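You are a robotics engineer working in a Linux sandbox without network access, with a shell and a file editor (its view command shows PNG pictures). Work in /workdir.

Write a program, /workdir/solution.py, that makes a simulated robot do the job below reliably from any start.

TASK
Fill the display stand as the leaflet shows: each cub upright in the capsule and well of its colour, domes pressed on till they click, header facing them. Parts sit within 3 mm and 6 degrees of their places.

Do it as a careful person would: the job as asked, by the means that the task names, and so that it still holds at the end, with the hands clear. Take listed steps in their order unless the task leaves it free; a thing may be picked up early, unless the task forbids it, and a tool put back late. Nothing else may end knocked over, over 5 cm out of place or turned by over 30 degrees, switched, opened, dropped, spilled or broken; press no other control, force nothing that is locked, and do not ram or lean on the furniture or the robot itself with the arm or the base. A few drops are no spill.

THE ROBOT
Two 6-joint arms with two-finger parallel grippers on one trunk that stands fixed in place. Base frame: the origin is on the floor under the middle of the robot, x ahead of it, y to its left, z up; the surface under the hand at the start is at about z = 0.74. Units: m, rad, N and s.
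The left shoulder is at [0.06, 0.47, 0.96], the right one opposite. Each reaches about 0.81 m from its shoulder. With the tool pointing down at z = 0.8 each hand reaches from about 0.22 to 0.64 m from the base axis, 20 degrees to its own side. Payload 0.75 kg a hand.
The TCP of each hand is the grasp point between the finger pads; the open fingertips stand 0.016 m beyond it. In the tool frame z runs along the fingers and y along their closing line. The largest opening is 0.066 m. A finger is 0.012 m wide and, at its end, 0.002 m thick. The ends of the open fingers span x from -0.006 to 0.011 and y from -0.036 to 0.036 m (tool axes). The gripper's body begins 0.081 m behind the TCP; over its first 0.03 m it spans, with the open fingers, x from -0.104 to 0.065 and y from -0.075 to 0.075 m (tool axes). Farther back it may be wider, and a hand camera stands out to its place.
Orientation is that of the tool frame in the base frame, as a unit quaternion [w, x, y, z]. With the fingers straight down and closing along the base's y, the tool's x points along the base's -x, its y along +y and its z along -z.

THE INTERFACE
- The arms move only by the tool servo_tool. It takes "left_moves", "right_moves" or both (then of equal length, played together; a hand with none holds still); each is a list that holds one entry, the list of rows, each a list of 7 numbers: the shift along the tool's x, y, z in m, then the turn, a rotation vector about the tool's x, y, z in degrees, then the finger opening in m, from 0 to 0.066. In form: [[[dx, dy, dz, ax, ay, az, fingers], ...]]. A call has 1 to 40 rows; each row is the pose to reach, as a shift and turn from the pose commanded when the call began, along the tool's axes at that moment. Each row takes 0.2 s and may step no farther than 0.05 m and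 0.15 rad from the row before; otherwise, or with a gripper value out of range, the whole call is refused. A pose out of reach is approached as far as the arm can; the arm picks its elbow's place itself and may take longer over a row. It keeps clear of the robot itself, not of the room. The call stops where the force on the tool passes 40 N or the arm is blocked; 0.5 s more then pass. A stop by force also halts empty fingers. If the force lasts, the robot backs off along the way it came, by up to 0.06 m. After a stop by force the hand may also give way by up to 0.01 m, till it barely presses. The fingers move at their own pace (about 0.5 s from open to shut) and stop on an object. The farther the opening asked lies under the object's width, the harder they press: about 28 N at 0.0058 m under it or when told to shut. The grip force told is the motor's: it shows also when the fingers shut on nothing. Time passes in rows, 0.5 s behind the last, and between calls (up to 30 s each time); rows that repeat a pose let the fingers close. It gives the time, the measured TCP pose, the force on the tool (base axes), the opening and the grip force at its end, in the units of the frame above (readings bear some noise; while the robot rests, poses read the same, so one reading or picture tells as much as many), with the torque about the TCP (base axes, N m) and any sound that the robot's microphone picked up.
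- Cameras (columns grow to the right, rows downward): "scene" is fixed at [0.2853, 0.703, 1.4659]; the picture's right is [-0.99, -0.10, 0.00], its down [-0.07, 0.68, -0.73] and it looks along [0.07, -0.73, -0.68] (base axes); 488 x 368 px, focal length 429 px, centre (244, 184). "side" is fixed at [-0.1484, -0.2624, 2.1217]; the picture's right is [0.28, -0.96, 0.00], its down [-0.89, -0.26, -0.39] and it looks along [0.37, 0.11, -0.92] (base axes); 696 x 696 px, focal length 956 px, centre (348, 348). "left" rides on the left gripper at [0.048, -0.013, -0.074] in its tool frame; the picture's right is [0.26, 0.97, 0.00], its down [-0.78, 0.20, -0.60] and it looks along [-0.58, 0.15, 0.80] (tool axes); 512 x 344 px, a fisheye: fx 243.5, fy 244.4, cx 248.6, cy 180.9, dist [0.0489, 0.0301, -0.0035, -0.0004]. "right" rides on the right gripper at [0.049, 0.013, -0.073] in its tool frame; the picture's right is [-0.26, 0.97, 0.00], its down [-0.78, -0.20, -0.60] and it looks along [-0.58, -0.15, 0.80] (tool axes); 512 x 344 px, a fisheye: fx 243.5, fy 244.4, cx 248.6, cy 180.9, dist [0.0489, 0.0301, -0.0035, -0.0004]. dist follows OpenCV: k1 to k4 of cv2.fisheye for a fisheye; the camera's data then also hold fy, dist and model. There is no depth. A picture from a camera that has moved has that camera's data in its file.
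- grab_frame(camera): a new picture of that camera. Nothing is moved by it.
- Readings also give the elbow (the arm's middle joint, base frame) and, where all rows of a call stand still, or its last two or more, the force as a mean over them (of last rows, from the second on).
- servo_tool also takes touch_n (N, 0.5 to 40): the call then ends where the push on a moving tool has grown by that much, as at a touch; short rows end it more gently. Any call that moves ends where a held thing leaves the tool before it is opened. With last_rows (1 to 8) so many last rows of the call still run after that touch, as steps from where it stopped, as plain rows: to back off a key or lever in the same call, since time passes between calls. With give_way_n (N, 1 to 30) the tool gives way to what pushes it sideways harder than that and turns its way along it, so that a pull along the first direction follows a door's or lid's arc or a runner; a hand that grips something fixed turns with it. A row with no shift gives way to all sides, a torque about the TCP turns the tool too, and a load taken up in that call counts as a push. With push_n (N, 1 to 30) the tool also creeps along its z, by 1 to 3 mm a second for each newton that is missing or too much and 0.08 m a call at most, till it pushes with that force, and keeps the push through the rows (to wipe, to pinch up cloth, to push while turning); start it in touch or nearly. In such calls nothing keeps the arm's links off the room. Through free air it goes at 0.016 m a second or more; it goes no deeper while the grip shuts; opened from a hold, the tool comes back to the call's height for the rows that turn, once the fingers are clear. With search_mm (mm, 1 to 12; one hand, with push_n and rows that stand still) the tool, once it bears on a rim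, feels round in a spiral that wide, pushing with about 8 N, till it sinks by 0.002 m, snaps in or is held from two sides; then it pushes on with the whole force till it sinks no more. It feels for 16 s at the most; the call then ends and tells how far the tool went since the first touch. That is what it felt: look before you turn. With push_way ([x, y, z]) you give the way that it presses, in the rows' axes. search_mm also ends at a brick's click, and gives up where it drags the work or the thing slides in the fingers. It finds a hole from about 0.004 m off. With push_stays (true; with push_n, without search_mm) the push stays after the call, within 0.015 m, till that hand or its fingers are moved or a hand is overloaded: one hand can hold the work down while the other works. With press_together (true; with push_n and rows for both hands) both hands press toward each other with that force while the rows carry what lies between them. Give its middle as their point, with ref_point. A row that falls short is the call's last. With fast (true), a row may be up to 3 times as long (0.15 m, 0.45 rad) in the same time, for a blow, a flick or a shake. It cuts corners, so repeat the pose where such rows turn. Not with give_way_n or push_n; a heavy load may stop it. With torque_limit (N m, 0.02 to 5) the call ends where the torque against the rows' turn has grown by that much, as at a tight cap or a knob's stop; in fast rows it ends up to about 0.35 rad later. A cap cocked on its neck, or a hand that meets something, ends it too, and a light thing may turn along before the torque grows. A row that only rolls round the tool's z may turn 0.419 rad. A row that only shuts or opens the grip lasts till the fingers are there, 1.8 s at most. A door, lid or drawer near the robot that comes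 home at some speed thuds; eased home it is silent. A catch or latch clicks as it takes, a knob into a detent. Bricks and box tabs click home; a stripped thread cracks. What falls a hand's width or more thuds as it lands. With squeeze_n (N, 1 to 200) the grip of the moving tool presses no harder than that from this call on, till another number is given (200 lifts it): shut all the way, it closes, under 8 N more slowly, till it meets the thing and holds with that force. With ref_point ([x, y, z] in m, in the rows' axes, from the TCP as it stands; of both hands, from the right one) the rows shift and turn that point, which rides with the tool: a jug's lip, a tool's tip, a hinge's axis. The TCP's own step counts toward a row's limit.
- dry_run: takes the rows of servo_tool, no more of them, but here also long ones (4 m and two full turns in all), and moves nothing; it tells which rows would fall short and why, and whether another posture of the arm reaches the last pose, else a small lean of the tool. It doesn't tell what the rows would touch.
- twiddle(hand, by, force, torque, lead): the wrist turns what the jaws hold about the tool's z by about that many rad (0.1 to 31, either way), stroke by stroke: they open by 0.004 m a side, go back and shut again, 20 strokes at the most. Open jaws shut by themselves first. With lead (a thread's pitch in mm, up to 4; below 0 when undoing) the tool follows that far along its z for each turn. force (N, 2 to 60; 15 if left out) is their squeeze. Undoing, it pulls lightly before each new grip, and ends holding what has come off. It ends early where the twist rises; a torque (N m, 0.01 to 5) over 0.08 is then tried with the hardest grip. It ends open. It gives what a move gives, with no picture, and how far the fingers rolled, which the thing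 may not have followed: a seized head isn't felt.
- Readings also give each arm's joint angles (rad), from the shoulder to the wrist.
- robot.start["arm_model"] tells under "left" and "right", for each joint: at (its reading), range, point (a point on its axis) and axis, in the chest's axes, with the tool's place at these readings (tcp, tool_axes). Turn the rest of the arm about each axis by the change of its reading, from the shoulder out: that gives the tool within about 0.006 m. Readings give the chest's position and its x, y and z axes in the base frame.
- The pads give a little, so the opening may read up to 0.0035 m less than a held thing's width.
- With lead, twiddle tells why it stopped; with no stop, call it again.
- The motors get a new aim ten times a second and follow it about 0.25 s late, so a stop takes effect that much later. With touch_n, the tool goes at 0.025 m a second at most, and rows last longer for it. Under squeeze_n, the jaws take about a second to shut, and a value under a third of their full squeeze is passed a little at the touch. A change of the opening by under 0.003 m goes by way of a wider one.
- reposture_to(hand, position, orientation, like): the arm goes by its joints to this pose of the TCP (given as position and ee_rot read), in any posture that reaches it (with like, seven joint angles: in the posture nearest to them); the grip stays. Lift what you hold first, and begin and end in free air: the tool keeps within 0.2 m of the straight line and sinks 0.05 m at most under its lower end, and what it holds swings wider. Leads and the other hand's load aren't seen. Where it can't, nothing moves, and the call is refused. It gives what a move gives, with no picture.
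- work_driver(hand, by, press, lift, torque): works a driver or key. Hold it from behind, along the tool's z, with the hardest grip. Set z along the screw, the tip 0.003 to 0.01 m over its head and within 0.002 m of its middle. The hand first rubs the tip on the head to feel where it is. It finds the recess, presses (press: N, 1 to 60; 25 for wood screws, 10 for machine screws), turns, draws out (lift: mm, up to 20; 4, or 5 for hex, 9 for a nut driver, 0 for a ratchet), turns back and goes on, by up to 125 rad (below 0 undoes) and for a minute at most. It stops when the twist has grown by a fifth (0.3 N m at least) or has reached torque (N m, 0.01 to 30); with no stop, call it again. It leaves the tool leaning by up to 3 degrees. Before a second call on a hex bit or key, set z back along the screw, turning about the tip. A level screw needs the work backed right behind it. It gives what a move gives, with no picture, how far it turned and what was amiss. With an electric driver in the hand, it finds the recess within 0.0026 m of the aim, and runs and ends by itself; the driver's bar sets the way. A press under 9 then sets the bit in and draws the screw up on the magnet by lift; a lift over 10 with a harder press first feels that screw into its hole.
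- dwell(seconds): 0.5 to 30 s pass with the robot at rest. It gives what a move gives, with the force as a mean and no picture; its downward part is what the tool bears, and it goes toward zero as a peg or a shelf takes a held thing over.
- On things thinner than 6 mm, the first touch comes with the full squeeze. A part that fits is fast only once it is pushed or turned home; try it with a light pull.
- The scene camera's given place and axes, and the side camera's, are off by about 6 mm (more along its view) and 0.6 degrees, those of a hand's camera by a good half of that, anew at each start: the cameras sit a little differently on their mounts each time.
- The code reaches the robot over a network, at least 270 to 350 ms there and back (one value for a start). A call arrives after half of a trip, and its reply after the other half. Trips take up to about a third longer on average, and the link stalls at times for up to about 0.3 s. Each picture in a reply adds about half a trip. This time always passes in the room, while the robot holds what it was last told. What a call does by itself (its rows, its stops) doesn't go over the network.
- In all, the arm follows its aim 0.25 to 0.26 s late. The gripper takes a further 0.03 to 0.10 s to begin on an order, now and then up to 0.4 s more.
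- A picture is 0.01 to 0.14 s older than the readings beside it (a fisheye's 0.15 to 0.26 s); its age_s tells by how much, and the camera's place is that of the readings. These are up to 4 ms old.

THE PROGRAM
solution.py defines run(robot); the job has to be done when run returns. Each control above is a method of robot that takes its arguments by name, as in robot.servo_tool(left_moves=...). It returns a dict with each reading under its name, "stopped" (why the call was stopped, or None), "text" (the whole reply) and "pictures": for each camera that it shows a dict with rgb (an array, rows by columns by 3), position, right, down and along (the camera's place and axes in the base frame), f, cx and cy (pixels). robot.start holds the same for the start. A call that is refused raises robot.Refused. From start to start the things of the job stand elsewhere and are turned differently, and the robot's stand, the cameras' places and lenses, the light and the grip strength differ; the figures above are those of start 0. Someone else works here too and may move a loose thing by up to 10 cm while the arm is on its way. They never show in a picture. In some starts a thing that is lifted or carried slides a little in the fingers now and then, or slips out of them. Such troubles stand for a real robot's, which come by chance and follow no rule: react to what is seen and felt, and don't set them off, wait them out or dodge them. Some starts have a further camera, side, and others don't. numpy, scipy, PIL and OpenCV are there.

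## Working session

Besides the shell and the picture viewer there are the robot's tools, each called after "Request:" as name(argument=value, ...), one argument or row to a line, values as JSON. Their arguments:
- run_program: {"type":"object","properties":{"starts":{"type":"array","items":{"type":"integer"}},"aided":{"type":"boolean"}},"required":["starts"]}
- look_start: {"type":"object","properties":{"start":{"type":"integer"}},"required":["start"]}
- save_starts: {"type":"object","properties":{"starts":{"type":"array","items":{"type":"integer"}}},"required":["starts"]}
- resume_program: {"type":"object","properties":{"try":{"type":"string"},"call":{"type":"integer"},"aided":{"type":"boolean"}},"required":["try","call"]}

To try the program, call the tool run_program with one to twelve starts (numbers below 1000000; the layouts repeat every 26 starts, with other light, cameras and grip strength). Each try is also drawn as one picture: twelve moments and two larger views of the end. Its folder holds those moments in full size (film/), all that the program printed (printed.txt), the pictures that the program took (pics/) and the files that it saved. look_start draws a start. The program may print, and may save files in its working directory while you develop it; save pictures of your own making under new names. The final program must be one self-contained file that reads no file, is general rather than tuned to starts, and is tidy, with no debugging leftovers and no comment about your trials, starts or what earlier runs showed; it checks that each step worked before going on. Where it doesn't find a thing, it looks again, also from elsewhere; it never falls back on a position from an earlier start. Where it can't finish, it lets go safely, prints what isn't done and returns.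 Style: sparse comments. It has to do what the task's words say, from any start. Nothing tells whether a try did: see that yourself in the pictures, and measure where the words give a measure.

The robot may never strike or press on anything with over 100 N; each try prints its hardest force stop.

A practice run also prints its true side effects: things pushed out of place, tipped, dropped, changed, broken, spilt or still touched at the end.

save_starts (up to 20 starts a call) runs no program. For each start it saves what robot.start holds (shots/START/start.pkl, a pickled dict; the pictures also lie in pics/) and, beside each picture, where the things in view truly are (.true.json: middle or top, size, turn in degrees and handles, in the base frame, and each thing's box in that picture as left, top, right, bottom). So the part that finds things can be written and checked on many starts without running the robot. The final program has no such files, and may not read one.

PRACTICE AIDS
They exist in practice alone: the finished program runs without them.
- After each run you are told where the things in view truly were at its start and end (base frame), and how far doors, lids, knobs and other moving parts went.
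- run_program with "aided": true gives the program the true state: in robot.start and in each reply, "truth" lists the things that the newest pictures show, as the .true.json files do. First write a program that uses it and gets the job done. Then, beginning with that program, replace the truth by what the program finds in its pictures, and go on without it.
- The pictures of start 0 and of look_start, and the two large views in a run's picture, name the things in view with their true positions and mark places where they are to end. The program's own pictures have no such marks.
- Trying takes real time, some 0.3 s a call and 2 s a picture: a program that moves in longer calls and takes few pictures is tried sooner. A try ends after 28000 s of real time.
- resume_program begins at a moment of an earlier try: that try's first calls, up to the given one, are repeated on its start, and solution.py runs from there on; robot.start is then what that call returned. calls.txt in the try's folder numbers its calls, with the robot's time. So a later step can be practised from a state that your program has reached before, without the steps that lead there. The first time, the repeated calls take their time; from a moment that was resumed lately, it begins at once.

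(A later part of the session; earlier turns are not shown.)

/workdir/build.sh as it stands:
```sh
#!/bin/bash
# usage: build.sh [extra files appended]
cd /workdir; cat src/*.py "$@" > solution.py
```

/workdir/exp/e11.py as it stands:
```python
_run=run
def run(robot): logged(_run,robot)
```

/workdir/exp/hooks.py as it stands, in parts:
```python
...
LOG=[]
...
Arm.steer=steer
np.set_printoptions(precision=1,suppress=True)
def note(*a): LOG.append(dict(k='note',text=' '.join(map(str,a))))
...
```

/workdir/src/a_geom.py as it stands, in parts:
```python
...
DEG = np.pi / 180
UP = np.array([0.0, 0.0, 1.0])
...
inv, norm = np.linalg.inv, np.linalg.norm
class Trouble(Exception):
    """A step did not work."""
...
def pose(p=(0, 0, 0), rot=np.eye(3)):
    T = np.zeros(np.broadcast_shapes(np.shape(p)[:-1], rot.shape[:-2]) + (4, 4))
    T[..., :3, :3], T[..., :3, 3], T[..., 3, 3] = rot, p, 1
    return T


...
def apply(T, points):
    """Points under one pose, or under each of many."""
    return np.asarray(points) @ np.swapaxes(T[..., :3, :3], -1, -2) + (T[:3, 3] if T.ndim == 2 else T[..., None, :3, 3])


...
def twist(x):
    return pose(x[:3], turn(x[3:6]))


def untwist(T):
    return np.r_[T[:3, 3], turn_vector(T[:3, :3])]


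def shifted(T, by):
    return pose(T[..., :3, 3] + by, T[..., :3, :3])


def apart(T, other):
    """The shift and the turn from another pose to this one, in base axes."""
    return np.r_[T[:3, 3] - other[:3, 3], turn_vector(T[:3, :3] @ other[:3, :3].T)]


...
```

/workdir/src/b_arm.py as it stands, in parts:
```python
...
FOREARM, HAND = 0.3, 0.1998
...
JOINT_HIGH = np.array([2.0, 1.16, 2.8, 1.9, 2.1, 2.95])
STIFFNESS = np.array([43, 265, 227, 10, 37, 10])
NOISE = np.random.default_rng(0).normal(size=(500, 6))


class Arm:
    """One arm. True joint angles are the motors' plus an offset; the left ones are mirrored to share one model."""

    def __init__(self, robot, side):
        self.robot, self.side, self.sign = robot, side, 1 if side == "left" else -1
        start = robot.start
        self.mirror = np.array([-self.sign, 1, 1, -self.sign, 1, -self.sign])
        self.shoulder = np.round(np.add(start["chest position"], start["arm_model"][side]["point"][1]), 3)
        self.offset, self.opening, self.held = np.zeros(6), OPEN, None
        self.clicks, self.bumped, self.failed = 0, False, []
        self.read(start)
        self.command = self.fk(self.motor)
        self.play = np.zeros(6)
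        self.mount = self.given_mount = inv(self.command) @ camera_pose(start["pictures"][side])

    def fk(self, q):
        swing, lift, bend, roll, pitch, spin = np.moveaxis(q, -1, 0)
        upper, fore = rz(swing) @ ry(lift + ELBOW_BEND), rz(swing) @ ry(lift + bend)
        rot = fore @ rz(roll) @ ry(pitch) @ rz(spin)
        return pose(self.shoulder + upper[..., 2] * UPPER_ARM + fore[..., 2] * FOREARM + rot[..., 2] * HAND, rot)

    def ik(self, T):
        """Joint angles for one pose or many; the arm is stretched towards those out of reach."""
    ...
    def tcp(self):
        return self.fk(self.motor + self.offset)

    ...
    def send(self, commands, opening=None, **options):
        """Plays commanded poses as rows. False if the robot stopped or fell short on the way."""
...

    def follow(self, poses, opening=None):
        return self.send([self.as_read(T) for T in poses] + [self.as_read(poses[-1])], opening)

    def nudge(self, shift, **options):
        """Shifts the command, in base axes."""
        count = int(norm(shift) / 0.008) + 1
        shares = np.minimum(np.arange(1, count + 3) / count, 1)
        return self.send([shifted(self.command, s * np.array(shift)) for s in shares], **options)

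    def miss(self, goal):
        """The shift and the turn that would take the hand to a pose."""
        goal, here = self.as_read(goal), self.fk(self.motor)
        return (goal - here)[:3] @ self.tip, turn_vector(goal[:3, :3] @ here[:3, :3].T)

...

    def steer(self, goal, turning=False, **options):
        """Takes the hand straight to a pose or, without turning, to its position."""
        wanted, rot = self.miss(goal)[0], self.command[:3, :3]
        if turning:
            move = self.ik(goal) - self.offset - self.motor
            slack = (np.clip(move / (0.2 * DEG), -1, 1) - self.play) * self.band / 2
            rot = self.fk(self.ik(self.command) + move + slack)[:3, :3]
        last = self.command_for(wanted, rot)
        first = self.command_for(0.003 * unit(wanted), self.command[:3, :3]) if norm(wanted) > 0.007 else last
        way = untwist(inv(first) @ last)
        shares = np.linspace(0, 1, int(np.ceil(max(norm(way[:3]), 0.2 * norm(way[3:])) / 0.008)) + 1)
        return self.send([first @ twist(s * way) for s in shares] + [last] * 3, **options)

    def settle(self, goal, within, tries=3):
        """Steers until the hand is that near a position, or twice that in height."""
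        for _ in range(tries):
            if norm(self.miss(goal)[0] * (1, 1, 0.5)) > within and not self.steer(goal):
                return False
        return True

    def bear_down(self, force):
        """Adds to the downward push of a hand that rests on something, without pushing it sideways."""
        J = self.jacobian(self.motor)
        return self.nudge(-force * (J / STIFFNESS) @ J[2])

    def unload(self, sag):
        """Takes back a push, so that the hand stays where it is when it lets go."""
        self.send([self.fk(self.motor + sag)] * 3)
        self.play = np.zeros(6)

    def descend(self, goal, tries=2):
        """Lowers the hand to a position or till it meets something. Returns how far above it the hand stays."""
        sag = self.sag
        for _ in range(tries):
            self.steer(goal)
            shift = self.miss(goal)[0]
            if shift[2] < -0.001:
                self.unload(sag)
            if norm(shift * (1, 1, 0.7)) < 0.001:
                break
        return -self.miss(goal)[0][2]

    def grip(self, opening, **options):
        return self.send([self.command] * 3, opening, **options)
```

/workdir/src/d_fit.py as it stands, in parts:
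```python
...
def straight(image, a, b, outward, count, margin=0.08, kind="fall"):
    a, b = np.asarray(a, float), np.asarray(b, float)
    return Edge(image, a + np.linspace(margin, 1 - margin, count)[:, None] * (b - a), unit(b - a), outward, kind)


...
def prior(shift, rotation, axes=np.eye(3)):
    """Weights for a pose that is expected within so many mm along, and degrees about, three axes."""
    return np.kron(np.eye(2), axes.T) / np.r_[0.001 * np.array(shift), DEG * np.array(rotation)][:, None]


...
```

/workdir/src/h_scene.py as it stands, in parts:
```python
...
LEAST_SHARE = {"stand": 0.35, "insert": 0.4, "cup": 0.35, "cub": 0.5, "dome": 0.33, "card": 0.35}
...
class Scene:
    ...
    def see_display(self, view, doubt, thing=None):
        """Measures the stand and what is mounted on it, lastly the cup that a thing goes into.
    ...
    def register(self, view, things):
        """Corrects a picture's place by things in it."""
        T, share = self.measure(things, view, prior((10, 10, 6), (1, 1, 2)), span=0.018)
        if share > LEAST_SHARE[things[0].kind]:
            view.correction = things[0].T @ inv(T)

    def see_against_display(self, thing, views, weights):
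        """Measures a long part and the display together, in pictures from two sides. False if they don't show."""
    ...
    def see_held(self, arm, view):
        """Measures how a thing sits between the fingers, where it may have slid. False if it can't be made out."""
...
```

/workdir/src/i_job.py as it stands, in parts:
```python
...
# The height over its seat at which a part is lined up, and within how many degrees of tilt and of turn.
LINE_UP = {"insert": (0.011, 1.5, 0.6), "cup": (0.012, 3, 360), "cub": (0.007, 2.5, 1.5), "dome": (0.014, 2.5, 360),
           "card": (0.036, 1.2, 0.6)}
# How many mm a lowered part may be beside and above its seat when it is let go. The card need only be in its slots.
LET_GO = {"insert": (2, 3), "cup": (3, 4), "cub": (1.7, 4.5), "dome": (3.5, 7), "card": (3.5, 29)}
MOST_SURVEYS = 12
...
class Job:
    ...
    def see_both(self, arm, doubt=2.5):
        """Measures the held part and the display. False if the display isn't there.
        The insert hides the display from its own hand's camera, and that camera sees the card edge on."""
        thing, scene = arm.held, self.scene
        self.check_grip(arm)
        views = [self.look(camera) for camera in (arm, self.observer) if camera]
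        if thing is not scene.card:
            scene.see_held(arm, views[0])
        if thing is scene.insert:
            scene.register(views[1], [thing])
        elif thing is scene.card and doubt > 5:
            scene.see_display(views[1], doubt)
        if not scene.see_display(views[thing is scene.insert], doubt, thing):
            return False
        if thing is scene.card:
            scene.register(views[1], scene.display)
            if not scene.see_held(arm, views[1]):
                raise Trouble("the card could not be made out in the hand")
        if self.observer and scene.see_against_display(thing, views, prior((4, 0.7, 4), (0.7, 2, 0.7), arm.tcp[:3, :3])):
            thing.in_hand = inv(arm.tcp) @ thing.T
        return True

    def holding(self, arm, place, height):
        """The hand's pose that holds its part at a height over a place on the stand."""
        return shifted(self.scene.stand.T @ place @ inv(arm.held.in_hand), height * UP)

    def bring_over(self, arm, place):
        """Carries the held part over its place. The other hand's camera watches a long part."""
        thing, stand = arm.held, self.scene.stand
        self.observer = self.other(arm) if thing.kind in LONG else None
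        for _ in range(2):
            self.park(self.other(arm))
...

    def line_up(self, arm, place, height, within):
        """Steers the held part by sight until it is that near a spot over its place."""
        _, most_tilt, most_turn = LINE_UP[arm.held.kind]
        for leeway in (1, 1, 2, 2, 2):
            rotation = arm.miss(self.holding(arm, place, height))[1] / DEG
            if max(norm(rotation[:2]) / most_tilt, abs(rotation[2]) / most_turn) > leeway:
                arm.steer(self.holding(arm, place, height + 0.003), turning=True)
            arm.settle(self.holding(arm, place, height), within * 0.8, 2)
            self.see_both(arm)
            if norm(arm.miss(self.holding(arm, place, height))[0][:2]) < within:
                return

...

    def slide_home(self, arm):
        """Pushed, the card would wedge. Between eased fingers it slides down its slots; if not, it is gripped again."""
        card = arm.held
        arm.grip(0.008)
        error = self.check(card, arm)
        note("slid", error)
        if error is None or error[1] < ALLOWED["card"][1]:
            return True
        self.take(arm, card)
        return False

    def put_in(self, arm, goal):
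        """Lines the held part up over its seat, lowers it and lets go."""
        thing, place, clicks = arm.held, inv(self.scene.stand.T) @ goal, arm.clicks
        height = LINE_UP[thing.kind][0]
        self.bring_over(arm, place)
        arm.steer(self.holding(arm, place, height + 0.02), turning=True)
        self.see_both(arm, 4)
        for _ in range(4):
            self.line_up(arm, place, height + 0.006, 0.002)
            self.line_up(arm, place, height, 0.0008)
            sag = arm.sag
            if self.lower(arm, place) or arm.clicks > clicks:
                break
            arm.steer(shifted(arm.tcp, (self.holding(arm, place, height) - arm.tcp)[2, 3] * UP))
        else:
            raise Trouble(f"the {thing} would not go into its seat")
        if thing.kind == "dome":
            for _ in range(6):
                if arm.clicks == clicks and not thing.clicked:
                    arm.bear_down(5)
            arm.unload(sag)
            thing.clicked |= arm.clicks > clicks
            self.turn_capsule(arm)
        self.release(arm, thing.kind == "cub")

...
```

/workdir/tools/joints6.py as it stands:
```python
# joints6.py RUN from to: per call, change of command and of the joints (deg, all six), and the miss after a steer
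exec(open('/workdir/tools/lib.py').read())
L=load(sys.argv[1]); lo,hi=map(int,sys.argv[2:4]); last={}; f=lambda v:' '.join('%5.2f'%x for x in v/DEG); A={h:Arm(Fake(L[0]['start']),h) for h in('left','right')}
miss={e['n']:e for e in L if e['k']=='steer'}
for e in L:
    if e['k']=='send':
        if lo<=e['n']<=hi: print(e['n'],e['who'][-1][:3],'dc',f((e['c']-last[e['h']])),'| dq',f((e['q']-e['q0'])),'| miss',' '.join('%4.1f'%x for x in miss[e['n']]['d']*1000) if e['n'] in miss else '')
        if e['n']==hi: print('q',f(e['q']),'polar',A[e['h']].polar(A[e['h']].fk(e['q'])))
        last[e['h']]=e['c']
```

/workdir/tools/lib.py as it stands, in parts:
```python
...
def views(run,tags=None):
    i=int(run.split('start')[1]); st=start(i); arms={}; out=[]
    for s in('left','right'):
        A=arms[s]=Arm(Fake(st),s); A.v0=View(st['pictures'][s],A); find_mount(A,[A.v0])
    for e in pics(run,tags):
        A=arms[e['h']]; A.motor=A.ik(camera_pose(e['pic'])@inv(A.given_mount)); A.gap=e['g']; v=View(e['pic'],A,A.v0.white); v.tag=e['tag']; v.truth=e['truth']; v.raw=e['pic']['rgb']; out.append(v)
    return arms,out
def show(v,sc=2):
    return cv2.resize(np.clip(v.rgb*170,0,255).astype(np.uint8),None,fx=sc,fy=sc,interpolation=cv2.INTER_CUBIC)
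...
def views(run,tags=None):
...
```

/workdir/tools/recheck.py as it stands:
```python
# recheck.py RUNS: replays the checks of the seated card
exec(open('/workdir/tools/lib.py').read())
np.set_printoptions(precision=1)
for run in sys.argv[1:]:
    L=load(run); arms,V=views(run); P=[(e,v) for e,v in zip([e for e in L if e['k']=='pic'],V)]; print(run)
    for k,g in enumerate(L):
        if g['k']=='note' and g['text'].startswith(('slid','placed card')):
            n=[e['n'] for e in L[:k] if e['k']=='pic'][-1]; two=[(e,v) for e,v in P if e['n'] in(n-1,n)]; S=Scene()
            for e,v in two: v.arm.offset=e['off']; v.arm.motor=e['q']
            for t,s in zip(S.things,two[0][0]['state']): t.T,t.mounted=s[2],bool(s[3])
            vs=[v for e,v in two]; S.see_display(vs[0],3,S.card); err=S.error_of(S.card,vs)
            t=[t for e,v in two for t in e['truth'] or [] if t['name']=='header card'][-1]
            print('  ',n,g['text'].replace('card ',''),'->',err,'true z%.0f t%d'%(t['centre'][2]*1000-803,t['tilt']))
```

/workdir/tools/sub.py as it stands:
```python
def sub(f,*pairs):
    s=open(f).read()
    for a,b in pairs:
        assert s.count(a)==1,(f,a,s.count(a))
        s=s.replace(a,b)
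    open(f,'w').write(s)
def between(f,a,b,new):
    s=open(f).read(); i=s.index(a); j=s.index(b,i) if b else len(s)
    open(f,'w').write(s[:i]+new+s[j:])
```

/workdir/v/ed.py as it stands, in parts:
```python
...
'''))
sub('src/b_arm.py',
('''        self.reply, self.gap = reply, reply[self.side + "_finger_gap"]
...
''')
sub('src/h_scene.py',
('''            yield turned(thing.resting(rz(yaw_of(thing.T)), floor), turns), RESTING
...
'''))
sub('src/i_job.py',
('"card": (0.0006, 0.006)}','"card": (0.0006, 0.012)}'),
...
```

```bash
cd /workdir; export OMP_NUM_THREADS=1; python - <<'E'
import sys; sys.path.insert(0,'tools')
from sub import *
sub('src/b_arm.py',
('''STIFFNESS = np.array([43, 265, 227, 10, 37, 10])
''','''STIFFNESS = np.array([43, 265, 227, 10, 37, 10])
RUN_UP = np.array([0.9, 3, 1.5, 0, 0, 0]) * DEG
'''),
('''        self.play = np.zeros(6)
        self.mount''','''        self.play, self.lags = np.zeros(6), []
        self.mount'''),
('''    def follow(self, poses, opening=None):
''','''    def follow(self, poses, opening=None):
        self.lags = []
'''),
('''        way = untwist(inv(first) @ last)
        shares = np.linspace(0, 1, int(np.ceil(max(norm(way[:3]), 0.2 * norm(way[3:])) / 0.008)) + 1)
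        return self.send([first @ twist(s * way) for s in shares] + [last] * 3, **options)
''','''        return self.send(by_rows(first, last) + [last] * 3)
'''),
('def steer(self, goal, turning=False, **options):','def steer(self, goal, turning=False):'),
('''        count = int(norm(shift) / 0.008) + 1
        shares = np.minimum(np.arange(1, count + 3) / count, 1)
        return self.send([shifted(self.command, s * np.array(shift)) for s in shares], **options)
''','''        last = shifted(self.command, shift)
        return self.send(by_rows(self.command, last)[1:] + [last] * 2)
'''),
('def nudge(self, shift, **options):','def nudge(self, shift):'),
('''

class Arm:''','''

def by_rows(*stations):
    """Poses along straight lines through stations, a slow row apart."""
    rows = [stations[0]]
    for start, end in zip(stations, stations[1:]):
        way = untwist(inv(start) @ end)
        count = int(np.ceil(max(norm(way[:3]), 0.2 * norm(way[3:])) / 0.008))
        rows += [start @ twist(way * (k + 1) / count) for k in range(count)]
    return rows


class Arm:'''))
between('src/b_arm.py','    def settle(self','    def bear_down','''    def glide(self, goal, tries=1):
        """Comes down on a pose, each time by the same run-up, so that the joints lag alike and that can be allowed for.
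        From there the hand goes on down straight."""
        for _ in range(tries):
            ways = np.r_[1, np.sign(self.ik(shifted(goal, -0.001 * UP)) - self.ik(goal))[1:3], 0, 0, 0]
            lag = np.mean(self.lags[-3:], 0) if self.lags else self.sag + ways * self.band / 2
            q = self.ik(goal) - self.offset + lag
            aim, slack = self.fk(q), self.fk(self.ik(self.command) - (ways + self.play * ways ** 2) * self.band / 2)
            back = shifted(aim, apply(self.fk(q - ways * RUN_UP) - aim, -HAND * UP) + 0.012 * UP)
            rows = by_rows(slack, shifted(slack, 0.008 * UP), back, shifted(aim, 0.008 * UP), aim)
            if not self.send(rows + [aim] * 2):
                return
            self.lags.append(q - self.motor)
            if norm(self.miss(goal)[0] * (1, 1, 0.3)) < 0.0008:
                return

''')
between('src/b_arm.py','    def descend(self','    def grip(self','''    def descend(self, goal, tries=2):
        """Lowers the hand to a position or till it meets something. Returns how far above it the hand stays."""
        sag = self.sag
        for _ in range(tries):
            self.steer(goal)
            shift = self.miss(goal)[0]
            if shift[2] < -0.001:
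                self.unload(sag)
            if norm(shift * (1, 1, 0.7)) < 0.001:
                break
        return -self.miss(goal)[0][2]

    def sink(self, goal):
        """After a glide, goes on down to a pose's height or till the hand meets something."""
        sag = self.sag
        self.nudge(self.miss(goal)[0][2] * UP)
        if self.miss(goal)[0][2] < -0.001:
            self.unload(sag)

''')
sub('src/h_scene.py',
('''        """Corrects a picture's place by things in it."""''','''        """Corrects a picture's place by things in it. False if they don't show."""'''),
('''            view.correction = things[0].T @ inv(T)
''','''            view.correction = things[0].T @ inv(T)
        return share > LEAST_SHARE[things[0].kind]
'''))
between('src/i_job.py','''        if thing is not scene.card:
            scene.see_held(arm, views[0])''','    def holding(self','''        if thing is scene.card:
            seen = doubt < 5 or scene.see_display(views[1], doubt)
            scene.see_display(views[0], doubt, thing)
            seen = seen and scene.register(views[1], scene.display)
            if seen and not scene.see_held(arm, views[1]):
                raise Trouble("the card could not be made out in the hand")
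        else:
            scene.see_held(arm, views[0])
            if thing is scene.insert:
                scene.register(views[1], [thing])
            seen = scene.see_display(views[-1], doubt, thing)
        weights = prior((4, 0.7, 4), (0.7, 2, 0.7), arm.tcp[:3, :3])
        if seen and self.observer and scene.see_against_display(thing, views, weights):
            thing.in_hand = inv(arm.tcp) @ thing.T
        return seen

''')
between('src/i_job.py','    def line_up(self','    def slide_home','''    def line_up(self, arm, place):
        """Steers the held part by sight until it is square over its place."""
        height, most_tilt, most_turn = LINE_UP[arm.held.kind]
        for leeway in (1, 1, 1.3, 1.6, 2, 2):
            arm.glide(self.holding(arm, place, height), 3)
            if not self.see_both(arm):
                raise Trouble("the stand went out of sight")
            shift, rotation = arm.miss(self.holding(arm, place, height))
            if max(norm(shift[:2]) / 0.001, norm(rotation[:2]) / DEG / most_tilt, abs(rotation[2]) / DEG / most_turn) < leeway:
                return

    def lower(self, arm, place):
        """Lowers the held part into its place. False if it sticks.
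        Where one end of the insert rests on the rim, it tries once more towards the other end."""
        thing = arm.held
        ends, (most_beside, most_above) = np.outer((-1, 1), (thing.sizes[0, 2], 0, 0)), LET_GO[thing.kind]
        arm.sink(self.holding(arm, place, 0.02 if thing.kind == "card" else -0.003))
        for again in (thing.kind == "insert", False):
            self.see_both(arm)
            off = 1000 * (apply(inv(self.scene.stand.T @ place) @ thing.T, ends) - ends)
            if norm(off[:, :2], axis=1).max() < most_beside and off[:, 2].max() < most_above:
                return thing.kind != "card" or self.slide_home(arm)
            if not again:
                return False
            aside = np.clip(0.0004 * (off[0, 2] - off[1, 2]), -0.002, 0.002)
            arm.descend(self.holding(arm, place @ pose((aside, 0, 0)), -0.003), 1)

''')
sub('src/i_job.py',
('''        arm.steer(self.holding(arm, place, height + 0.02), turning=True)
''','''        arm.glide(self.holding(arm, place, height + 0.012))
'''),
('''            self.line_up(arm, place, height + 0.006, 0.002)
            self.line_up(arm, place, height, 0.0008)
''','''            self.line_up(arm, place)
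'''),
('''LINE_UP = {"insert": (0.011, 1.5, 0.6), "cup": (0.012, 3, 360), "cub": (0.007, 2.5, 1.5), "dome": (0.014, 2.5, 360),
           "card": (0.036, 1.2, 0.6)}''','''LINE_UP = {"insert": (0.012, 1.5, 0.6), "cup": (0.013, 3, 360), "cub": (0.009, 2.5, 2), "dome": (0.015, 2.5, 360),
           "card": (0.038, 1.2, 0.6)}'''),
('"card": (3.5, 29)}','"card": (3.5, 26.5)}'))
sub('exp/hooks.py',('np.set_printoptions(precision=1','''_glide=Arm.glide
def glide(self,goal,*a):
    n=self.robot.n; _glide(self,goal,*a); d,w=self.miss(goal)
    LOG.append(dict(k='glide',n=self.robot.n,h=self.side,d=d,w=w,tries=self.robot.n-n,who=traceback.extract_stack()[-2].name,what=str(self.held)))
Arm.glide=glide
_sink=Arm.sink
def sink(self,goal):
    d0=self.miss(goal)[0]; _sink(self,goal); d,w=self.miss(goal)
    LOG.append(dict(k='sink',n=self.robot.n,h=self.side,d0=d0,d=d,w=w,what=str(self.held)))
Arm.sink=sink
np.set_printoptions(precision=1'''))
E
sed -n 44,50p src/a_geom.py; sed -n 60,200p tools/mock.py; tools/mk.sh 0 4
```

```text
def flat(x, y, yaw=0.0, z=TABLE):
    return pose((x, y, z), rz(yaw))


def apply(T, points):
    """Points under one pose, or under each of many."""
    def __init__(s,p,arm=None,white=None): s.white=None; s.arm=arm; s.pose=arm and arm.tcp@arm.mount
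View=DummyView; find_mount=lambda *a:None; calibrate=lambda *a:None; Chart=lambda v:v
Arm.band=property(lambda s:np.full(6,1e-5))
Arm.command_for=lambda s,w,rot:pose(s.command[:3]@s.tip-rot@s.tip[:3]+w,rot)
def find(s,chart,things,near=None):
    for t in things: t.T=None
    for t in things:
        w=R.true(t); t.T=None if w is None else w.T.copy()
Scene.error_of=lambda s,t,v:np.zeros(4)
Scene.see_against_display=lambda s,t,v,w:(setattr(t,'T',R.true(t).T.copy()),True)[1]
def measure(s,things,views,weights,poses=None,span=0):
    T=R.true(things[0]).T.copy()
    if things[0].kind in ROUND: T=pose(T[:3,3],things[0].T[:3,:3])
    if things[0].mounted: T=things[0].T
    return T,0.9
Scene.find=find; Scene.measure=measure
_init=Job.__init__
def init(s,r): r.job=s; _init(s,r)
Job.__init__=init
_nl=Planner.next_leg
def nl(s,t,*a):
    leg=_nl(s,t,*a); R.legs.append('%s%s%s%.0f'%(t.colour[:1],t.kind[:3],leg.arm.side[0].upper(),leg.cost)); R.__dict__.setdefault('notes',[]).extend(['%.0f/%.0f'%(np.degrees(np.arctan2(-leg.hold[2,0],-leg.hold[2,2])),np.degrees(np.arcsin(abs(leg.hold[0,1]))))]*(t.kind=='cub'))
    if leg.cost>10 and os.environ.get('WHY'):
        pick,place=(s.ends(t,T,s.blocks(t,T)) for T in (t.T,a[0])); H=t.T@leg.hold; bl=s.blocks(t,t.T)
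        near=sorted((room_beside(t.middle(),o.blocks()).min(),str(o)) for o in s.things if o is not t and o.T is not None)[:2]
        print('  %s at %s pick %.0f place %.0f | lean %.0f slack %.2f strain %.0f fing %.0f body %.0f'%(t,t.middle().round(3),pick.min(),place.min(),np.degrees(np.arctan2(-leg.hold[2,0],-leg.hold[2,2])),leg.arm.slack(shifted(H,.054*UP)),straining(leg.arm,shifted(H,.054*UP)),crowding(H[None],fingers(PINCH[t.kind][3]),bl)[0],crowding(H[None],BODY,bl)[0]),' '.join('%s %.0f'%(n,d*1000) for d,n in near))
    return leg
Planner.next_leg=nl
if os.path.exists('/workdir/tools/mock_more.py'): exec(open('/workdir/tools/mock_more.py').read())
for i in [int(a) for a in sys.argv[1:]]:
    R=Mock(i); R.legs=[]; t=time.time()
    try: (globals().get('run') or work)(R)
    except Exception: print('\n'.join(l for l in traceback.format_exc().split('\n') if not l.startswith('    '))[-300:])
    print(i,'n',R.n,'slack %.2f'%R.worst['slack'],' '.join(l for l in R.legs if not l[-1] in '0123' or l[-2].isdigit()),'legs',len(R.legs),'%.0fs'%(time.time()-t),*R.__dict__.get('notes',[]))
 1 0 n 400 slack 0.09 bcubL4 ycubL23 ycubL7 legs 15 52s -22/0 -22/0 -22/0 -22/0 75/90 -30/90 -30/0
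 1 4 n 382 slack 0.08 pcupR4 pcubL11 bdomR5 ydomR4 carL7 passl99 legs 15 39s 15/50 -15/0 -22/0
```

```bash
cd /workdir
./build.sh exp/hooks.py exp/e11.py; free -m | head -2
```

```text
               total        used        free      shared  buff/cache   available
Mem:            3987         331        2826          13        1047        3655
```

Request:
run_program(
  starts=[2,3,4,6,10,12,19,25],
  aided=true,
)

```text
start 2: the program ran to its end; ended at 1216 s after 516 calls; force stops 0; side effects: none; picture: runs/032_start2/film.png
truly, at the start (base frame, m): display stand middle [0.506, -0.041, 0.759], turned -80.0 degrees; well insert middle [0.351, -0.062, 0.747], turned -116.0 degrees; header card middle [0.57, 0.261, 0.801], turned -79.0 degrees; pink capsule cup middle [0.34, -0.464, 0.751], turned 71.0 degrees; pink cub middle [0.326, 0.082, 0.758], turned 153.0 degrees; blue capsule cup middle [0.438, -0.354, 0.755], turned 103.0 degrees; blue cub middle [0.419, 0.203, 0.762], turned -82.0 degrees; yellow capsule cup middle [0.278, -0.337, 0.751], turned -167.0 degrees; yellow cub middle [0.305, 0.198, 0.758], turned -46.0 degrees; capsule dome middle [0.282, -0.236, 0.755], turned -129.0 degrees; capsule dome middle [0.409, -0.265, 0.759], turned 113.0 degrees; capsule dome middle [0.527, -0.354, 0.759], turned -91.0 degrees; capsule tray middle [0.452, -0.315, 0.748], turned -91.0 degrees; cub tray middle [0.401, 0.22, 0.748], turned -87.0 degrees; leaflet middle [0.74, -0.115, 0.873], turned -101.0 degrees
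truly, at the end (base frame, m): display stand middle [0.507, -0.044, 0.759], turned -78.0 degrees; well insert middle [0.496, -0.046, 0.755], turned -78.0 degrees; header card middle [0.542, -0.037, 0.803], turned -78.0 degrees; pink capsule cup middle [0.482, 0.02, 0.765], turned 24.0 degrees; pink cub middle [0.481, 0.02, 0.776], turned -80.0 degrees; blue capsule cup middle [0.496, -0.046, 0.765], turned -106.0 degrees; blue cub middle [0.496, -0.047, 0.776], turned -79.0 degrees; yellow capsule cup middle [0.51, -0.113, 0.765], turned 130.0 degrees; yellow cub middle [0.509, -0.113, 0.776], turned -76.0 degrees; capsule dome middle [0.482, 0.02, 0.787], turned 121.0 degrees; capsule dome middle [0.496, -0.046, 0.787], turned 75.0 degrees; capsule dome middle [0.51, -0.113, 0.787], turned 54.0 degrees; road wheel middle [0.405, 0.599, 0.751], turned -90.0 degrees; gear tray middle [0.44, 0.655, 0.748], turned -90.0 degrees; capsule tray middle [0.452, -0.315, 0.748], turned -91.0 degrees; cub tray middle [0.401, 0.22, 0.748], turned -87.0 degrees
the pink cub does not sit right
the pink cub would not go into its seat
done
calls 516 cpu 151 t 1215.3 MB 371

start 3: the program ran to its end; ended at 1060 s after 421 calls; force stops 0; side effects: none; picture: runs/032_start3/film.png
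truly, at the start (base frame, m): display stand middle [0.523, 0.003, 0.759], turned -81.0 degrees; well insert middle [0.343, 0.042, 0.747], turned 95.0 degrees; header card middle [0.589, 0.323, 0.801], turned -106.0 degrees; pink capsule cup middle [0.637, -0.357, 0.751], turned -26.0 degrees; pink cub middle [0.418, -0.075, 0.758], turned 96.0 degrees; blue capsule cup middle [0.644, -0.101, 0.751], turned -85.0 degrees; blue cub middle [0.342, 0.364, 0.758], turned 161.0 degrees; yellow capsule cup middle [0.327, -0.225, 0.751], turned -16.0 degrees; yellow cub middle [0.415, 0.07, 0.758], turned -146.0 degrees; capsule dome middle [0.316, -0.311, 0.755], turned 67.0 degrees; capsule dome middle [0.519, -0.379, 0.755], turned 51.0 degrees; capsule dome middle [0.454, -0.217, 0.759], turned -108.0 degrees; capsule tray middle [0.49, -0.25, 0.748], turned -90.0 degrees; cub tray middle [0.47, 0.3, 0.748], turned -90.0 degrees; card holder middle [0.588, 0.324, 0.752], turned -106.0 degrees
truly, at the end (base frame, m): display stand middle [0.528, 0.006, 0.759], turned -82.0 degrees; well insert middle [0.516, 0.005, 0.755], turned -82.0 degrees; header card middle [0.563, 0.011, 0.803], turned -82.0 degrees; pink capsule cup middle [0.507, 0.072, 0.765], turned 41.0 degrees; pink cub middle [0.506, 0.072, 0.776], turned -82.0 degrees; blue capsule cup middle [0.516, 0.004, 0.765], turned -38.0 degrees; blue cub middle [0.515, 0.004, 0.776], turned -82.0 degrees; yellow capsule cup middle [0.525, -0.063, 0.765], turned -128.0 degrees; yellow cub middle [0.525, -0.062, 0.776], turned -81.0 degrees; capsule dome middle [0.525, -0.063, 0.787], turned -34.0 degrees; capsule dome middle [0.516, 0.004, 0.787], turned 22.0 degrees; capsule dome middle [0.507, 0.072,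 0.787], turned -150.0 degrees; cub tray middle [0.47, 0.3, 0.748], turned -90.0 degrees; capsule tray middle [0.49, -0.25, 0.748], turned -90.0 degrees
done
calls 421 cpu 147 t 1059.4 MB 352

start 4: the program ran to its end; ended at 926 s after 357 calls; force stops 0; side effects: display dome yellow on the floor; display dome yellow is still touched; picture: runs/032_start4/film.png
truly, at the start (base frame, m): display stand middle [0.555, 0.171, 0.759], turned -123.0 degrees; well insert middle [0.348, 0.384, 0.747], turned -96.0 degrees; header card middle [0.586, 0.47, 0.801], turned -102.0 degrees; pink capsule cup middle [0.497, -0.294, 0.751], turned 84.0 degrees; pink cub middle [0.685, 0.486, 0.758], turned -60.0 degrees; blue capsule cup middle [0.443, 0.007, 0.751], turned 44.0 degrees; blue cub middle [0.323, 0.236, 0.758], turned 107.0 degrees; yellow capsule cup middle [0.298, -0.139, 0.751], turned -150.0 degrees; yellow cub middle [0.387, 0.532, 0.758], turned -162.0 degrees; capsule dome middle [0.361, 0.108, 0.755], turned -156.0 degrees; capsule dome middle [0.585, -0.108, 0.759], turned 131.0 degrees; capsule dome middle [0.396, -0.275, 0.755], turned -72.0 degrees; cub tray middle [0.47, 0.4, 0.748], turned -90.0 degrees; card holder middle [0.585, 0.47, 0.752], turned -102.0 degrees; capsule tray middle [0.49, -0.15, 0.748], turned -90.0 degrees; leaflet middle [0.812, 0.114, 0.873], turned -83.0 degrees
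truly, at the end (base frame, m): display stand middle [0.555, 0.169, 0.759], turned -123.0 degrees; well insert middle [0.545, 0.175, 0.755], turned -123.0 degrees; header card middle [0.586, 0.47, 0.801], turned -102.0 degrees; pink capsule cup middle [0.582, 0.232, 0.765], turned -147.0 degrees; pink cub middle [0.581, 0.233, 0.776], turned -126.0 degrees; blue capsule cup middle [0.545, 0.175, 0.765], turned 132.0 degrees; blue cub middle [0.544, 0.176, 0.776], turned -122.0 degrees; yellow capsule cup middle [0.508, 0.118, 0.765], turned -164.0 degrees; yellow cub middle [0.508, 0.118, 0.776], turned -121.0 degrees; capsule dome middle [0.361, 0.108, 0.755], turned -156.0 degrees; capsule dome middle [0.585, -0.108, 0.759], turned 131.0 degrees; capsule dome middle [0.163, -0.026, 0.067], turned -122.0 degrees; cub tray middle [0.47, 0.4, 0.748], turned -90.0 degrees; card holder middle [0.585, 0.47, 0.752], turned -102.0 degrees; road wheel middle [0.455, 0.799, 0.751], turned -90.0 degrees
the pink dome went out of sight
the pink dome is not in the left hand
no hand can get at the pink dome
no hand can get at the pink dome
no hand can get at the pink dome
no hand can get at the pink dome
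no hand can get at the pink dome
the pink dome could not be put in place
not done: pink dome, blue dome, yellow dome, card
calls 357 cpu 130 t 926.3 MB 360

start 6: the program ran to its end; ended at 1134 s after 461 calls; force stops 0; side effects: none; picture: runs/032_start6/film.png
truly, at the start (base frame, m): display stand middle [0.472, 0.09, 0.759], turned -90.0 degrees; well insert middle [0.32, 0.04, 0.747], turned -132.0 degrees; header card middle [0.602, 0.325, 0.801], turned -86.0 degrees; pink capsule cup middle [0.574, -0.073, 0.751], turned -62.0 degrees; pink cub middle [0.57, 0.068, 0.758], turned 157.0 degrees; blue capsule cup middle [0.44, -0.146, 0.755], turned -46.0 degrees; blue cub middle [0.351, 0.224, 0.758], turned 107.0 degrees; yellow capsule cup middle [0.364, -0.162, 0.755], turned -90.0 degrees; yellow cub middle [0.584, 0.138, 0.758], turned -18.0 degrees; capsule dome middle [0.261, -0.148, 0.755], turned 170.0 degrees; capsule dome middle [0.357, -0.246, 0.759], turned 167.0 degrees; capsule dome middle [0.707, -0.299, 0.755], turned -176.0 degrees; capsule tray middle [0.44, -0.2, 0.748], turned -90.0 degrees; cub tray middle [0.42, 0.35, 0.748], turned -90.0 degrees; card holder middle [0.6, 0.325, 0.752], turned -86.0 degrees
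truly, at the end (base frame, m): display stand middle [0.473, 0.092, 0.759], turned -90.0 degrees; well insert middle [0.462, 0.092, 0.755], turned -90.0 degrees; header card middle [0.508, 0.092, 0.803], turned -90.0 degrees; pink capsule cup middle [0.462, 0.16, 0.765], turned 154.0 degrees; pink cub middle [0.461, 0.161, 0.776], turned -92.0 degrees; blue capsule cup middle [0.462, 0.092, 0.765], turned -111.0 degrees; blue cub middle [0.461, 0.092, 0.776], turned -90.0 degrees; yellow capsule cup middle [0.462, 0.024, 0.765], turned -15.0 degrees; yellow cub middle [0.461, 0.024, 0.776], turned -92.0 degrees; capsule dome middle [0.462, 0.16, 0.787], turned 80.0 degrees; capsule dome middle [0.462, 0.092, 0.787], turned 14.0 degrees; capsule dome middle [0.462, 0.024, 0.787], turned -146.0 degrees; cub tray middle [0.42, 0.35, 0.748], turned -90.0 degrees; road wheel middle [0.405, 0.749, 0.751], turned -90.0 degrees; drive gear middle [0.472, 0.745, 0.757], turned 30.0 degrees; collar middle [0.404, 0.808, 0.75], turned -90.0 degrees
done
calls 461 cpu 127 t 1134.2 MB 364

start 10: the program ran to its end; ended at 1075 s after 450 calls; force stops 0; side effects: none; picture: runs/032_start10/film.png
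truly, at the start (base frame, m): display stand middle [0.457, 0.126, 0.759], turned -86.0 degrees; well insert middle [0.31, 0.071, 0.747], turned 58.0 degrees; header card middle [0.536, 0.387, 0.801], turned -91.0 degrees; pink capsule cup middle [0.462, -0.336, 0.751], turned 95.0 degrees; pink cub middle [0.469, 0.486, 0.758], turned 3.0 degrees; blue capsule cup middle [0.651, -0.294, 0.751], turned 85.0 degrees; blue cub middle [0.679, 0.33, 0.758], turned -57.0 degrees; yellow capsule cup middle [0.259, -0.26, 0.751], turned 179.0 degrees; yellow cub middle [0.577, 0.075, 0.758], turned 167.0 degrees; capsule dome middle [0.286, -0.085, 0.755], turned 57.0 degrees; capsule dome middle [0.366, -0.249, 0.759], turned -18.0 degrees; capsule dome middle [0.573, -0.06, 0.755], turned 21.0 degrees; cub tray middle [0.42, 0.35, 0.748], turned -90.0 degrees; capsule tray middle [0.44, -0.2, 0.748], turned -90.0 degrees; card holder middle [0.535, 0.387, 0.752], turned -91.0 degrees; leaflet middle [0.761, 0.065, 0.873], turned -90.0 degrees
truly, at the end (base frame, m): display stand middle [0.46, 0.127, 0.759], turned -87.0 degrees; well insert middle [0.449, 0.126, 0.755], turned -87.0 degrees; header card middle [0.496, 0.129, 0.803], turned -87.0 degrees; pink capsule cup middle [0.446, 0.194, 0.765], turned 52.0 degrees; pink cub middle [0.445, 0.194, 0.776], turned -88.0 degrees; blue capsule cup middle [0.449, 0.126, 0.765], turned 69.0 degrees; blue cub middle [0.449, 0.126, 0.776], turned -92.0 degrees; yellow capsule cup middle [0.453, 0.058, 0.765], turned 30.0 degrees; yellow cub middle [0.452, 0.058, 0.776], turned -87.0 degrees; capsule dome middle [0.453, 0.058, 0.787], turned 66.0 degrees; capsule dome middle [0.446, 0.194, 0.787], turned 9.0 degrees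; capsule dome middle [0.449, 0.126, 0.787], turned 25.0 degrees; cub tray middle [0.42, 0.35, 0.748], turned -90.0 degrees; road wheel middle [0.405, 0.749, 0.751], turned -90.0 degrees; card holder middle [0.535, 0.387, 0.752], turned -91.0 degrees; drive gear middle [0.472, 0.745, 0.757], turned 30.0 degrees
done
calls 450 cpu 141 t 1075.1 MB 359

start 12: the program ran to its end; ended at 2993 s after 830 calls; force stops 1, the hardest at 40 N; side effects: none; picture: runs/032_start12/film.png
truly, at the start (base frame, m): display stand middle [0.424, -0.063, 0.759], turned -107.0 degrees; well insert middle [0.288, -0.09, 0.747], turned 97.0 degrees; header card middle [0.561, 0.215, 0.801], turned -102.0 degrees; pink capsule cup middle [0.486, -0.272, 0.755], turned 101.0 degrees; pink cub middle [0.286, 0.102, 0.758], turned -9.0 degrees; blue capsule cup middle [0.483, -0.355, 0.755], turned -130.0 degrees; blue cub middle [0.405, 0.223, 0.762], turned 75.0 degrees; yellow capsule cup middle [0.527, -0.491, 0.751], turned 160.0 degrees; yellow cub middle [0.59, 0.051, 0.758], turned 29.0 degrees; capsule dome middle [0.334, -0.274, 0.759], turned 35.0 degrees; capsule dome middle [0.59, -0.1, 0.755], turned -68.0 degrees; capsule dome middle [0.669, -0.422, 0.755], turned 140.0 degrees; capsule tray middle [0.409, -0.337, 0.748], turned -94.0 degrees; cub tray middle [0.42, 0.201, 0.748], turned -106.0 degrees; card holder middle [0.56, 0.216, 0.752], turned -102.0 degrees
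truly, at the end (base frame, m): display stand middle [0.428, -0.059, 0.759], turned -106.0 degrees; well insert middle [0.417, -0.055, 0.755], turned -106.0 degrees; header card middle [0.577, 0.28, 0.801], turned -102.0 degrees; pink capsule cup middle [0.435, 0.01, 0.765], turned 41.0 degrees; pink cub middle [0.292, 0.078, 0.749], turned -22.0 degrees; blue capsule cup middle [0.417, -0.055, 0.765], turned 144.0 degrees; blue cub middle [0.405, 0.223, 0.762], turned 75.0 degrees; yellow capsule cup middle [0.398, -0.121, 0.765], turned -23.0 degrees; yellow cub middle [0.59, 0.051, 0.758], turned 29.0 degrees; capsule dome middle [0.334, -0.274, 0.759], turned 35.0 degrees; capsule dome middle [0.59, -0.1, 0.755], turned -68.0 degrees; capsule dome middle [0.669, -0.422, 0.755], turned 140.0 degrees; capsule tray middle [0.409, -0.337, 0.748], turned -94.0 degrees; drive gear middle [0.472, 0.595, 0.757], turned 30.0 degrees; gear tray middle [0.44, 0.655, 0.748], turned -90.0 degrees
the insert would not go into its seat
the pink cub went out of sight
the pink cub could not be made out
the pink cub could not be made out
the pink cub could not be made out
the pink cub could not be made out
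the pink cub could not be made out
the pink cub could not be made out
the pink cub could not be made out
the pink cub could not be put in place
not done: pink cub, blue cub, yellow cub, pink dome, blue dome, yellow dome, card
calls 830 cpu 808 t 2992.9 MB 461

start 19: the program ran to its end; ended at 1186 s after 509 calls; force stops 0; side effects: none; picture: runs/032_start19/film.png
truly, at the start (base frame, m): display stand middle [0.445, 0.037, 0.759], turned -94.0 degrees; well insert middle [0.305, 0.053, 0.747], turned 103.0 degrees; header card middle [0.541, 0.305, 0.801], turned -105.0 degrees; pink capsule cup middle [0.512, -0.192, 0.755], turned 93.0 degrees; pink cub middle [0.6, 0.022, 0.758], turned 28.0 degrees; blue capsule cup middle [0.259, -0.105, 0.751], turned -88.0 degrees; blue cub middle [0.618, 0.201, 0.758], turned -178.0 degrees; yellow capsule cup middle [0.412, -0.233, 0.755], turned 66.0 degrees; yellow cub middle [0.313, 0.189, 0.758], turned 24.0 degrees; capsule dome middle [0.592, -0.095, 0.755], turned -62.0 degrees; capsule dome middle [0.597, -0.359, 0.755], turned -112.0 degrees; capsule dome middle [0.496, -0.385, 0.755], turned -106.0 degrees; cub tray middle [0.42, 0.3, 0.748], turned -90.0 degrees; capsule tray middle [0.44, -0.25, 0.748], turned -90.0 degrees; card holder middle [0.539, 0.305, 0.752], turned -105.0 degrees
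truly, at the end (base frame, m): display stand middle [0.45, 0.033, 0.759], turned -94.0 degrees; well insert middle [0.439, 0.034, 0.755], turned -94.0 degrees; header card middle [0.485, 0.031, 0.803], turned -94.0 degrees; pink capsule cup middle [0.444, 0.102, 0.765], turned 75.0 degrees; pink cub middle [0.442, 0.102, 0.776], turned -95.0 degrees; blue capsule cup middle [0.439, 0.034, 0.765], turned -167.0 degrees; blue cub middle [0.439, 0.034, 0.776], turned -94.0 degrees; yellow capsule cup middle [0.434, -0.034, 0.765], turned 22.0 degrees; yellow cub middle [0.433, -0.034, 0.776], turned -91.0 degrees; capsule dome middle [0.439, 0.034, 0.787], turned -36.0 degrees; capsule dome middle [0.444, 0.102, 0.787], turned -28.0 degrees; capsule dome middle [0.434, -0.034, 0.787], turned -110.0 degrees; road wheel middle [0.405, 0.699, 0.751], turned -90.0 degrees; cub tray middle [0.42, 0.3, 0.748], turned -90.0 degrees; drive gear middle [0.472, 0.695, 0.757], turned 30.0 degrees; capsule tray middle [0.44, -0.25, 0.748], turned -90.0 degrees
the insert would not go into its seat
done
calls 509 cpu 148 t 1186.3 MB 377

start 25: the program ran to its end; ended at 1571 s after 624 calls; force stops 36, the hardest at 57 N; side effects: display cup yellow on the floor; picture: runs/032_start25/film.png
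truly, at the start (base frame, m): display stand middle [0.366, 0.039, 0.759], turned -84.0 degrees; well insert middle [0.232, 0.008, 0.747], turned -93.0 degrees; header card middle [0.482, 0.307, 0.801], turned -88.0 degrees; pink capsule cup middle [0.413, -0.228, 0.755], turned -110.0 degrees; pink cub middle [0.21, 0.203, 0.758], turned -95.0 degrees; blue capsule cup middle [0.241, -0.3, 0.755], turned -111.0 degrees; blue cub middle [0.422, 0.216, 0.758], turned -85.0 degrees; yellow capsule cup middle [0.307, -0.384, 0.751], turned -78.0 degrees; yellow cub middle [0.492, 0.154, 0.758], turned 10.0 degrees; capsule dome middle [0.358, -0.124, 0.755], turned -146.0 degrees; capsule dome middle [0.313, -0.217, 0.759], turned -75.0 degrees; capsule dome middle [0.471, -0.056, 0.755], turned -38.0 degrees; cub tray middle [0.32, 0.3, 0.748], turned -90.0 degrees; card holder middle [0.481, 0.307, 0.752], turned -88.0 degrees; capsule tray middle [0.34, -0.25, 0.748], turned -90.0 degrees; leaflet middle [0.631, -0.092, 0.873], turned -87.0 degrees
truly, at the end (base frame, m): display stand middle [0.362, 0.086, 0.759], turned -84.0 degrees; well insert middle [0.35, 0.086, 0.755], turned -84.0 degrees; header card middle [0.479, 0.306, 0.801], turned -86.0 degrees; pink capsule cup middle [0.343, 0.153, 0.765], turned 162.0 degrees; pink cub middle [0.21, 0.203, 0.758], turned -95.0 degrees; blue capsule cup middle [0.178, -0.351, 0.755], turned -125.0 degrees; blue cub middle [0.422, 0.216, 0.758], turned -85.0 degrees; yellow capsule cup middle [0.668, 0.048, 0.011], turned -37.0 degrees; yellow cub middle [0.492, 0.154, 0.758], turned 10.0 degrees; capsule dome middle [0.357, -0.095, 0.755], turned -140.0 degrees; capsule dome middle [0.28, 0.1, 0.755], turned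 -90.0 degrees; capsule dome middle [0.471, -0.056, 0.755], turned -38.0 degrees; capsule tray middle [0.287, -0.328, 0.748], turned -105.0 degrees; road wheel middle [0.305, 0.699, 0.751], turned -90.0 degrees; cub tray middle [0.32, 0.3, 0.748], turned -90.0 degrees; drive gear middle [0.372, 0.695, 0.757], turned 30.0 degrees
the insert would not go into its seat
the left arm was stopped on its way
the insert is not in the left hand
the pink cup went out of sight
the blue cup would not go into its seat
the blue cup met something over the table
the blue cup is not in the right hand
the fingers met something over the blue cup
the right arm was stopped on its way
the fingers met something over the blue cup
the right arm was stopped on its way
the fingers met something over the blue cup
the blue cup could not be put in place
not done: blue cup, yellow cup, pink cub, blue cub, yellow cub, pink dome, blue dome, yellow dome, card
calls 624 cpu 233 t 1571.3 MB 518
```

```bash
cd /workdir; export OMP_NUM_THREADS=1; python tools/sum.py 032_start4 v; python tools/sum.py 032_start12; python tools/sum.py 032_start25 | cut -c1-150 | awk '!/STOP/ || ++n<8'; cat tools/story.py tools/flow.py
```

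```text
== 032_start4
   69 insert 0.6 0. 1.2 0. q | true 1.0 0.0 t0 y0
   114 pink cup 0.3 0.7 1.3 -0. q | true 0.9 -0.5 t0
   139 blue cup 0.2 0.5 0.5 0. q | true 1.0 -0.5 t0
   164 yellow cup 0.5 0. 1.8 0. q | true 1.1 -0.5 t0
   204 pink cub 0.9 0.6 3.5 -2.4 q | true 0.7 -0.5 t0 y-2
   242 blue cub 0.5 0.8 0.6 1.7 q | true 0.6 -0.5 t0 y0
   270 yellow cub 1.4 0.6 0.8 3.1 q | true 0.6 -0.5 t0 y2
   296 the pink dome went out of sight
   302 the pink dome is not in the left hand
   356 no hand can get at the pink dome
   356 no hand can get at the pink dome
   356 no hand can get at the pink dome
   356 no hand can get at the pink dome
   356 no hand can get at the pink dome
   356 the pink dome could not be put in place
   357 not done: pink dome, blue dome, yellow dome, card
== 032_start12
   118 the insert would not go into its seat
   122 STOP ['travel', 'follow'] stopped in row 15 (right hand): the force on the tool passed its limit at 40 N (the readings are from after th
   294 the pink cub went out of sight
   362 the pink cub could not be made out
   440 the pink cub could not be made out
   518 the pink cub could not be made out
   596 the pink cub could not be made out
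   674 the pink cub could not be made out
   752 the pink cub could not be made out
   829 the pink cub could not be made out
   829 the pink cub could not be put in place
   830 not done: pink cub, blue cub, yellow cub, pink dome, blue dome, yellow dome, card
== 032_start25
   154 the insert would not go into its seat
   158 STOP ['travel', 'follow'] stopped in row 11 (left hand): the force on the tool passed its limit at 47 N (the readings are from after the
   161 STOP ['travel', 'follow'] stopped in row 10 (left hand): the force on the tool passed its limit at 41 N (the readings are from after the
   164 STOP ['travel', 'follow'] stopped in row 8 (left hand): the force on the tool passed its limit at 44 N (the readings are from after the 
   166 the left arm was stopped on its way
   177 STOP ['travel', 'follow'] stopped in row 11 (left hand): the held thing left the tool; the commanded pose is now the measured one
   178 the insert is not in the left hand
   304 the pink cup went out of sight
   371 STOP ['glide', 'glide'] stopped in row 10 (right hand): the force on the tool passed its limit at 40 N (the readings are from after th
   374 STOP ['glide', 'glide'] stopped in row 10 (right hand): the force on the tool passed its limit at 41 N (the readings are from after th
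   376 STOP ['glide', 'glide'] stopped in row 10 (right hand): the force on the tool passed its limit at 40 N (the readings are from after th
   433 the blue cup would not go into its seat
   481 the blue cup met something over the table
   515 the blue cup is not in the right hand
   581 the fingers met something over the blue cup
   590 the right arm was stopped on its way
   601 the fingers met something over the blue cup
   610 the right arm was stopped on its way
   622 the fingers met something over the blue cup
   622 the blue cup could not be put in place
   624 not done: blue cup, yellow cup, pink cub, blue cub, yellow cub, pink dome, blue dome, yellow dome, card
# story.py RUN from to "true name" index: at each picture, believed and true place of a thing, and the fits' shares
exec(open('/workdir/tools/lib.py').read())
L=load(sys.argv[1]); a,b=map(int,sys.argv[2:4]); F={}; i=int(sys.argv[5]); n=0; K=Scene().things[i]
for g in L:
    if g['k']=='fit': F.setdefault(g['n'],[]).append(g)
get=lambda e,n:([t for t in e['truth'] or [] if t['name']==n]+[None])[0]
for e in L:
    n=e.get('n',n)
    if not a<=n<=b: continue
    if e['k']=='pic' and e['tag']!='survey':
        s=e['state'][i][2]; t=get(e,sys.argv[4])
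        print(e['n'],e['h'][0],e['tag'],'-' if s is None else '%.0f %.0f %.0f y%.0f'%(*K.middle(s)*1000,yaw_of(s)/DEG),'|',t and '%.0f %.0f %.0f y%.0f t%.0f'%(*np.array(t['centre'])*1000,t['yaw'],t['tilt']),' '.join('%s:%.2f'%(g['what'].split()[-1][:3] if g['who']!='joint' else 'J',g['share']) for g in F.get(e['n'],[]))[:70])
    if e['k']=='note': print(e['text'])
# flow.py RUN from to: who made the calls, run-length coded
exec(open('/workdir/tools/lib.py').read())
L=load(sys.argv[1]); a,b=map(int,sys.argv[2:4]); out=[]; n=0
for e in L:
    n=e.get('n',n)
    if not a<=n<=b: continue
    w=None
    if e['k']=='send': w=e['h'][0]+':'+[x for x in e['who'] if x not in('steer','settle','descend','unload','follow','grip','nudge','<lambda>')+()][-1] if any(x not in('steer','settle','descend','unload','follow','grip','nudge') for x in e['who']) else None
    if e['k']=='note': w='"'+e['text'][:50]+'"'
    if w and (not out or out[-1][1]!=w): out.append((n,w))
print(' '.join('%d %s'%o for o in out))
```

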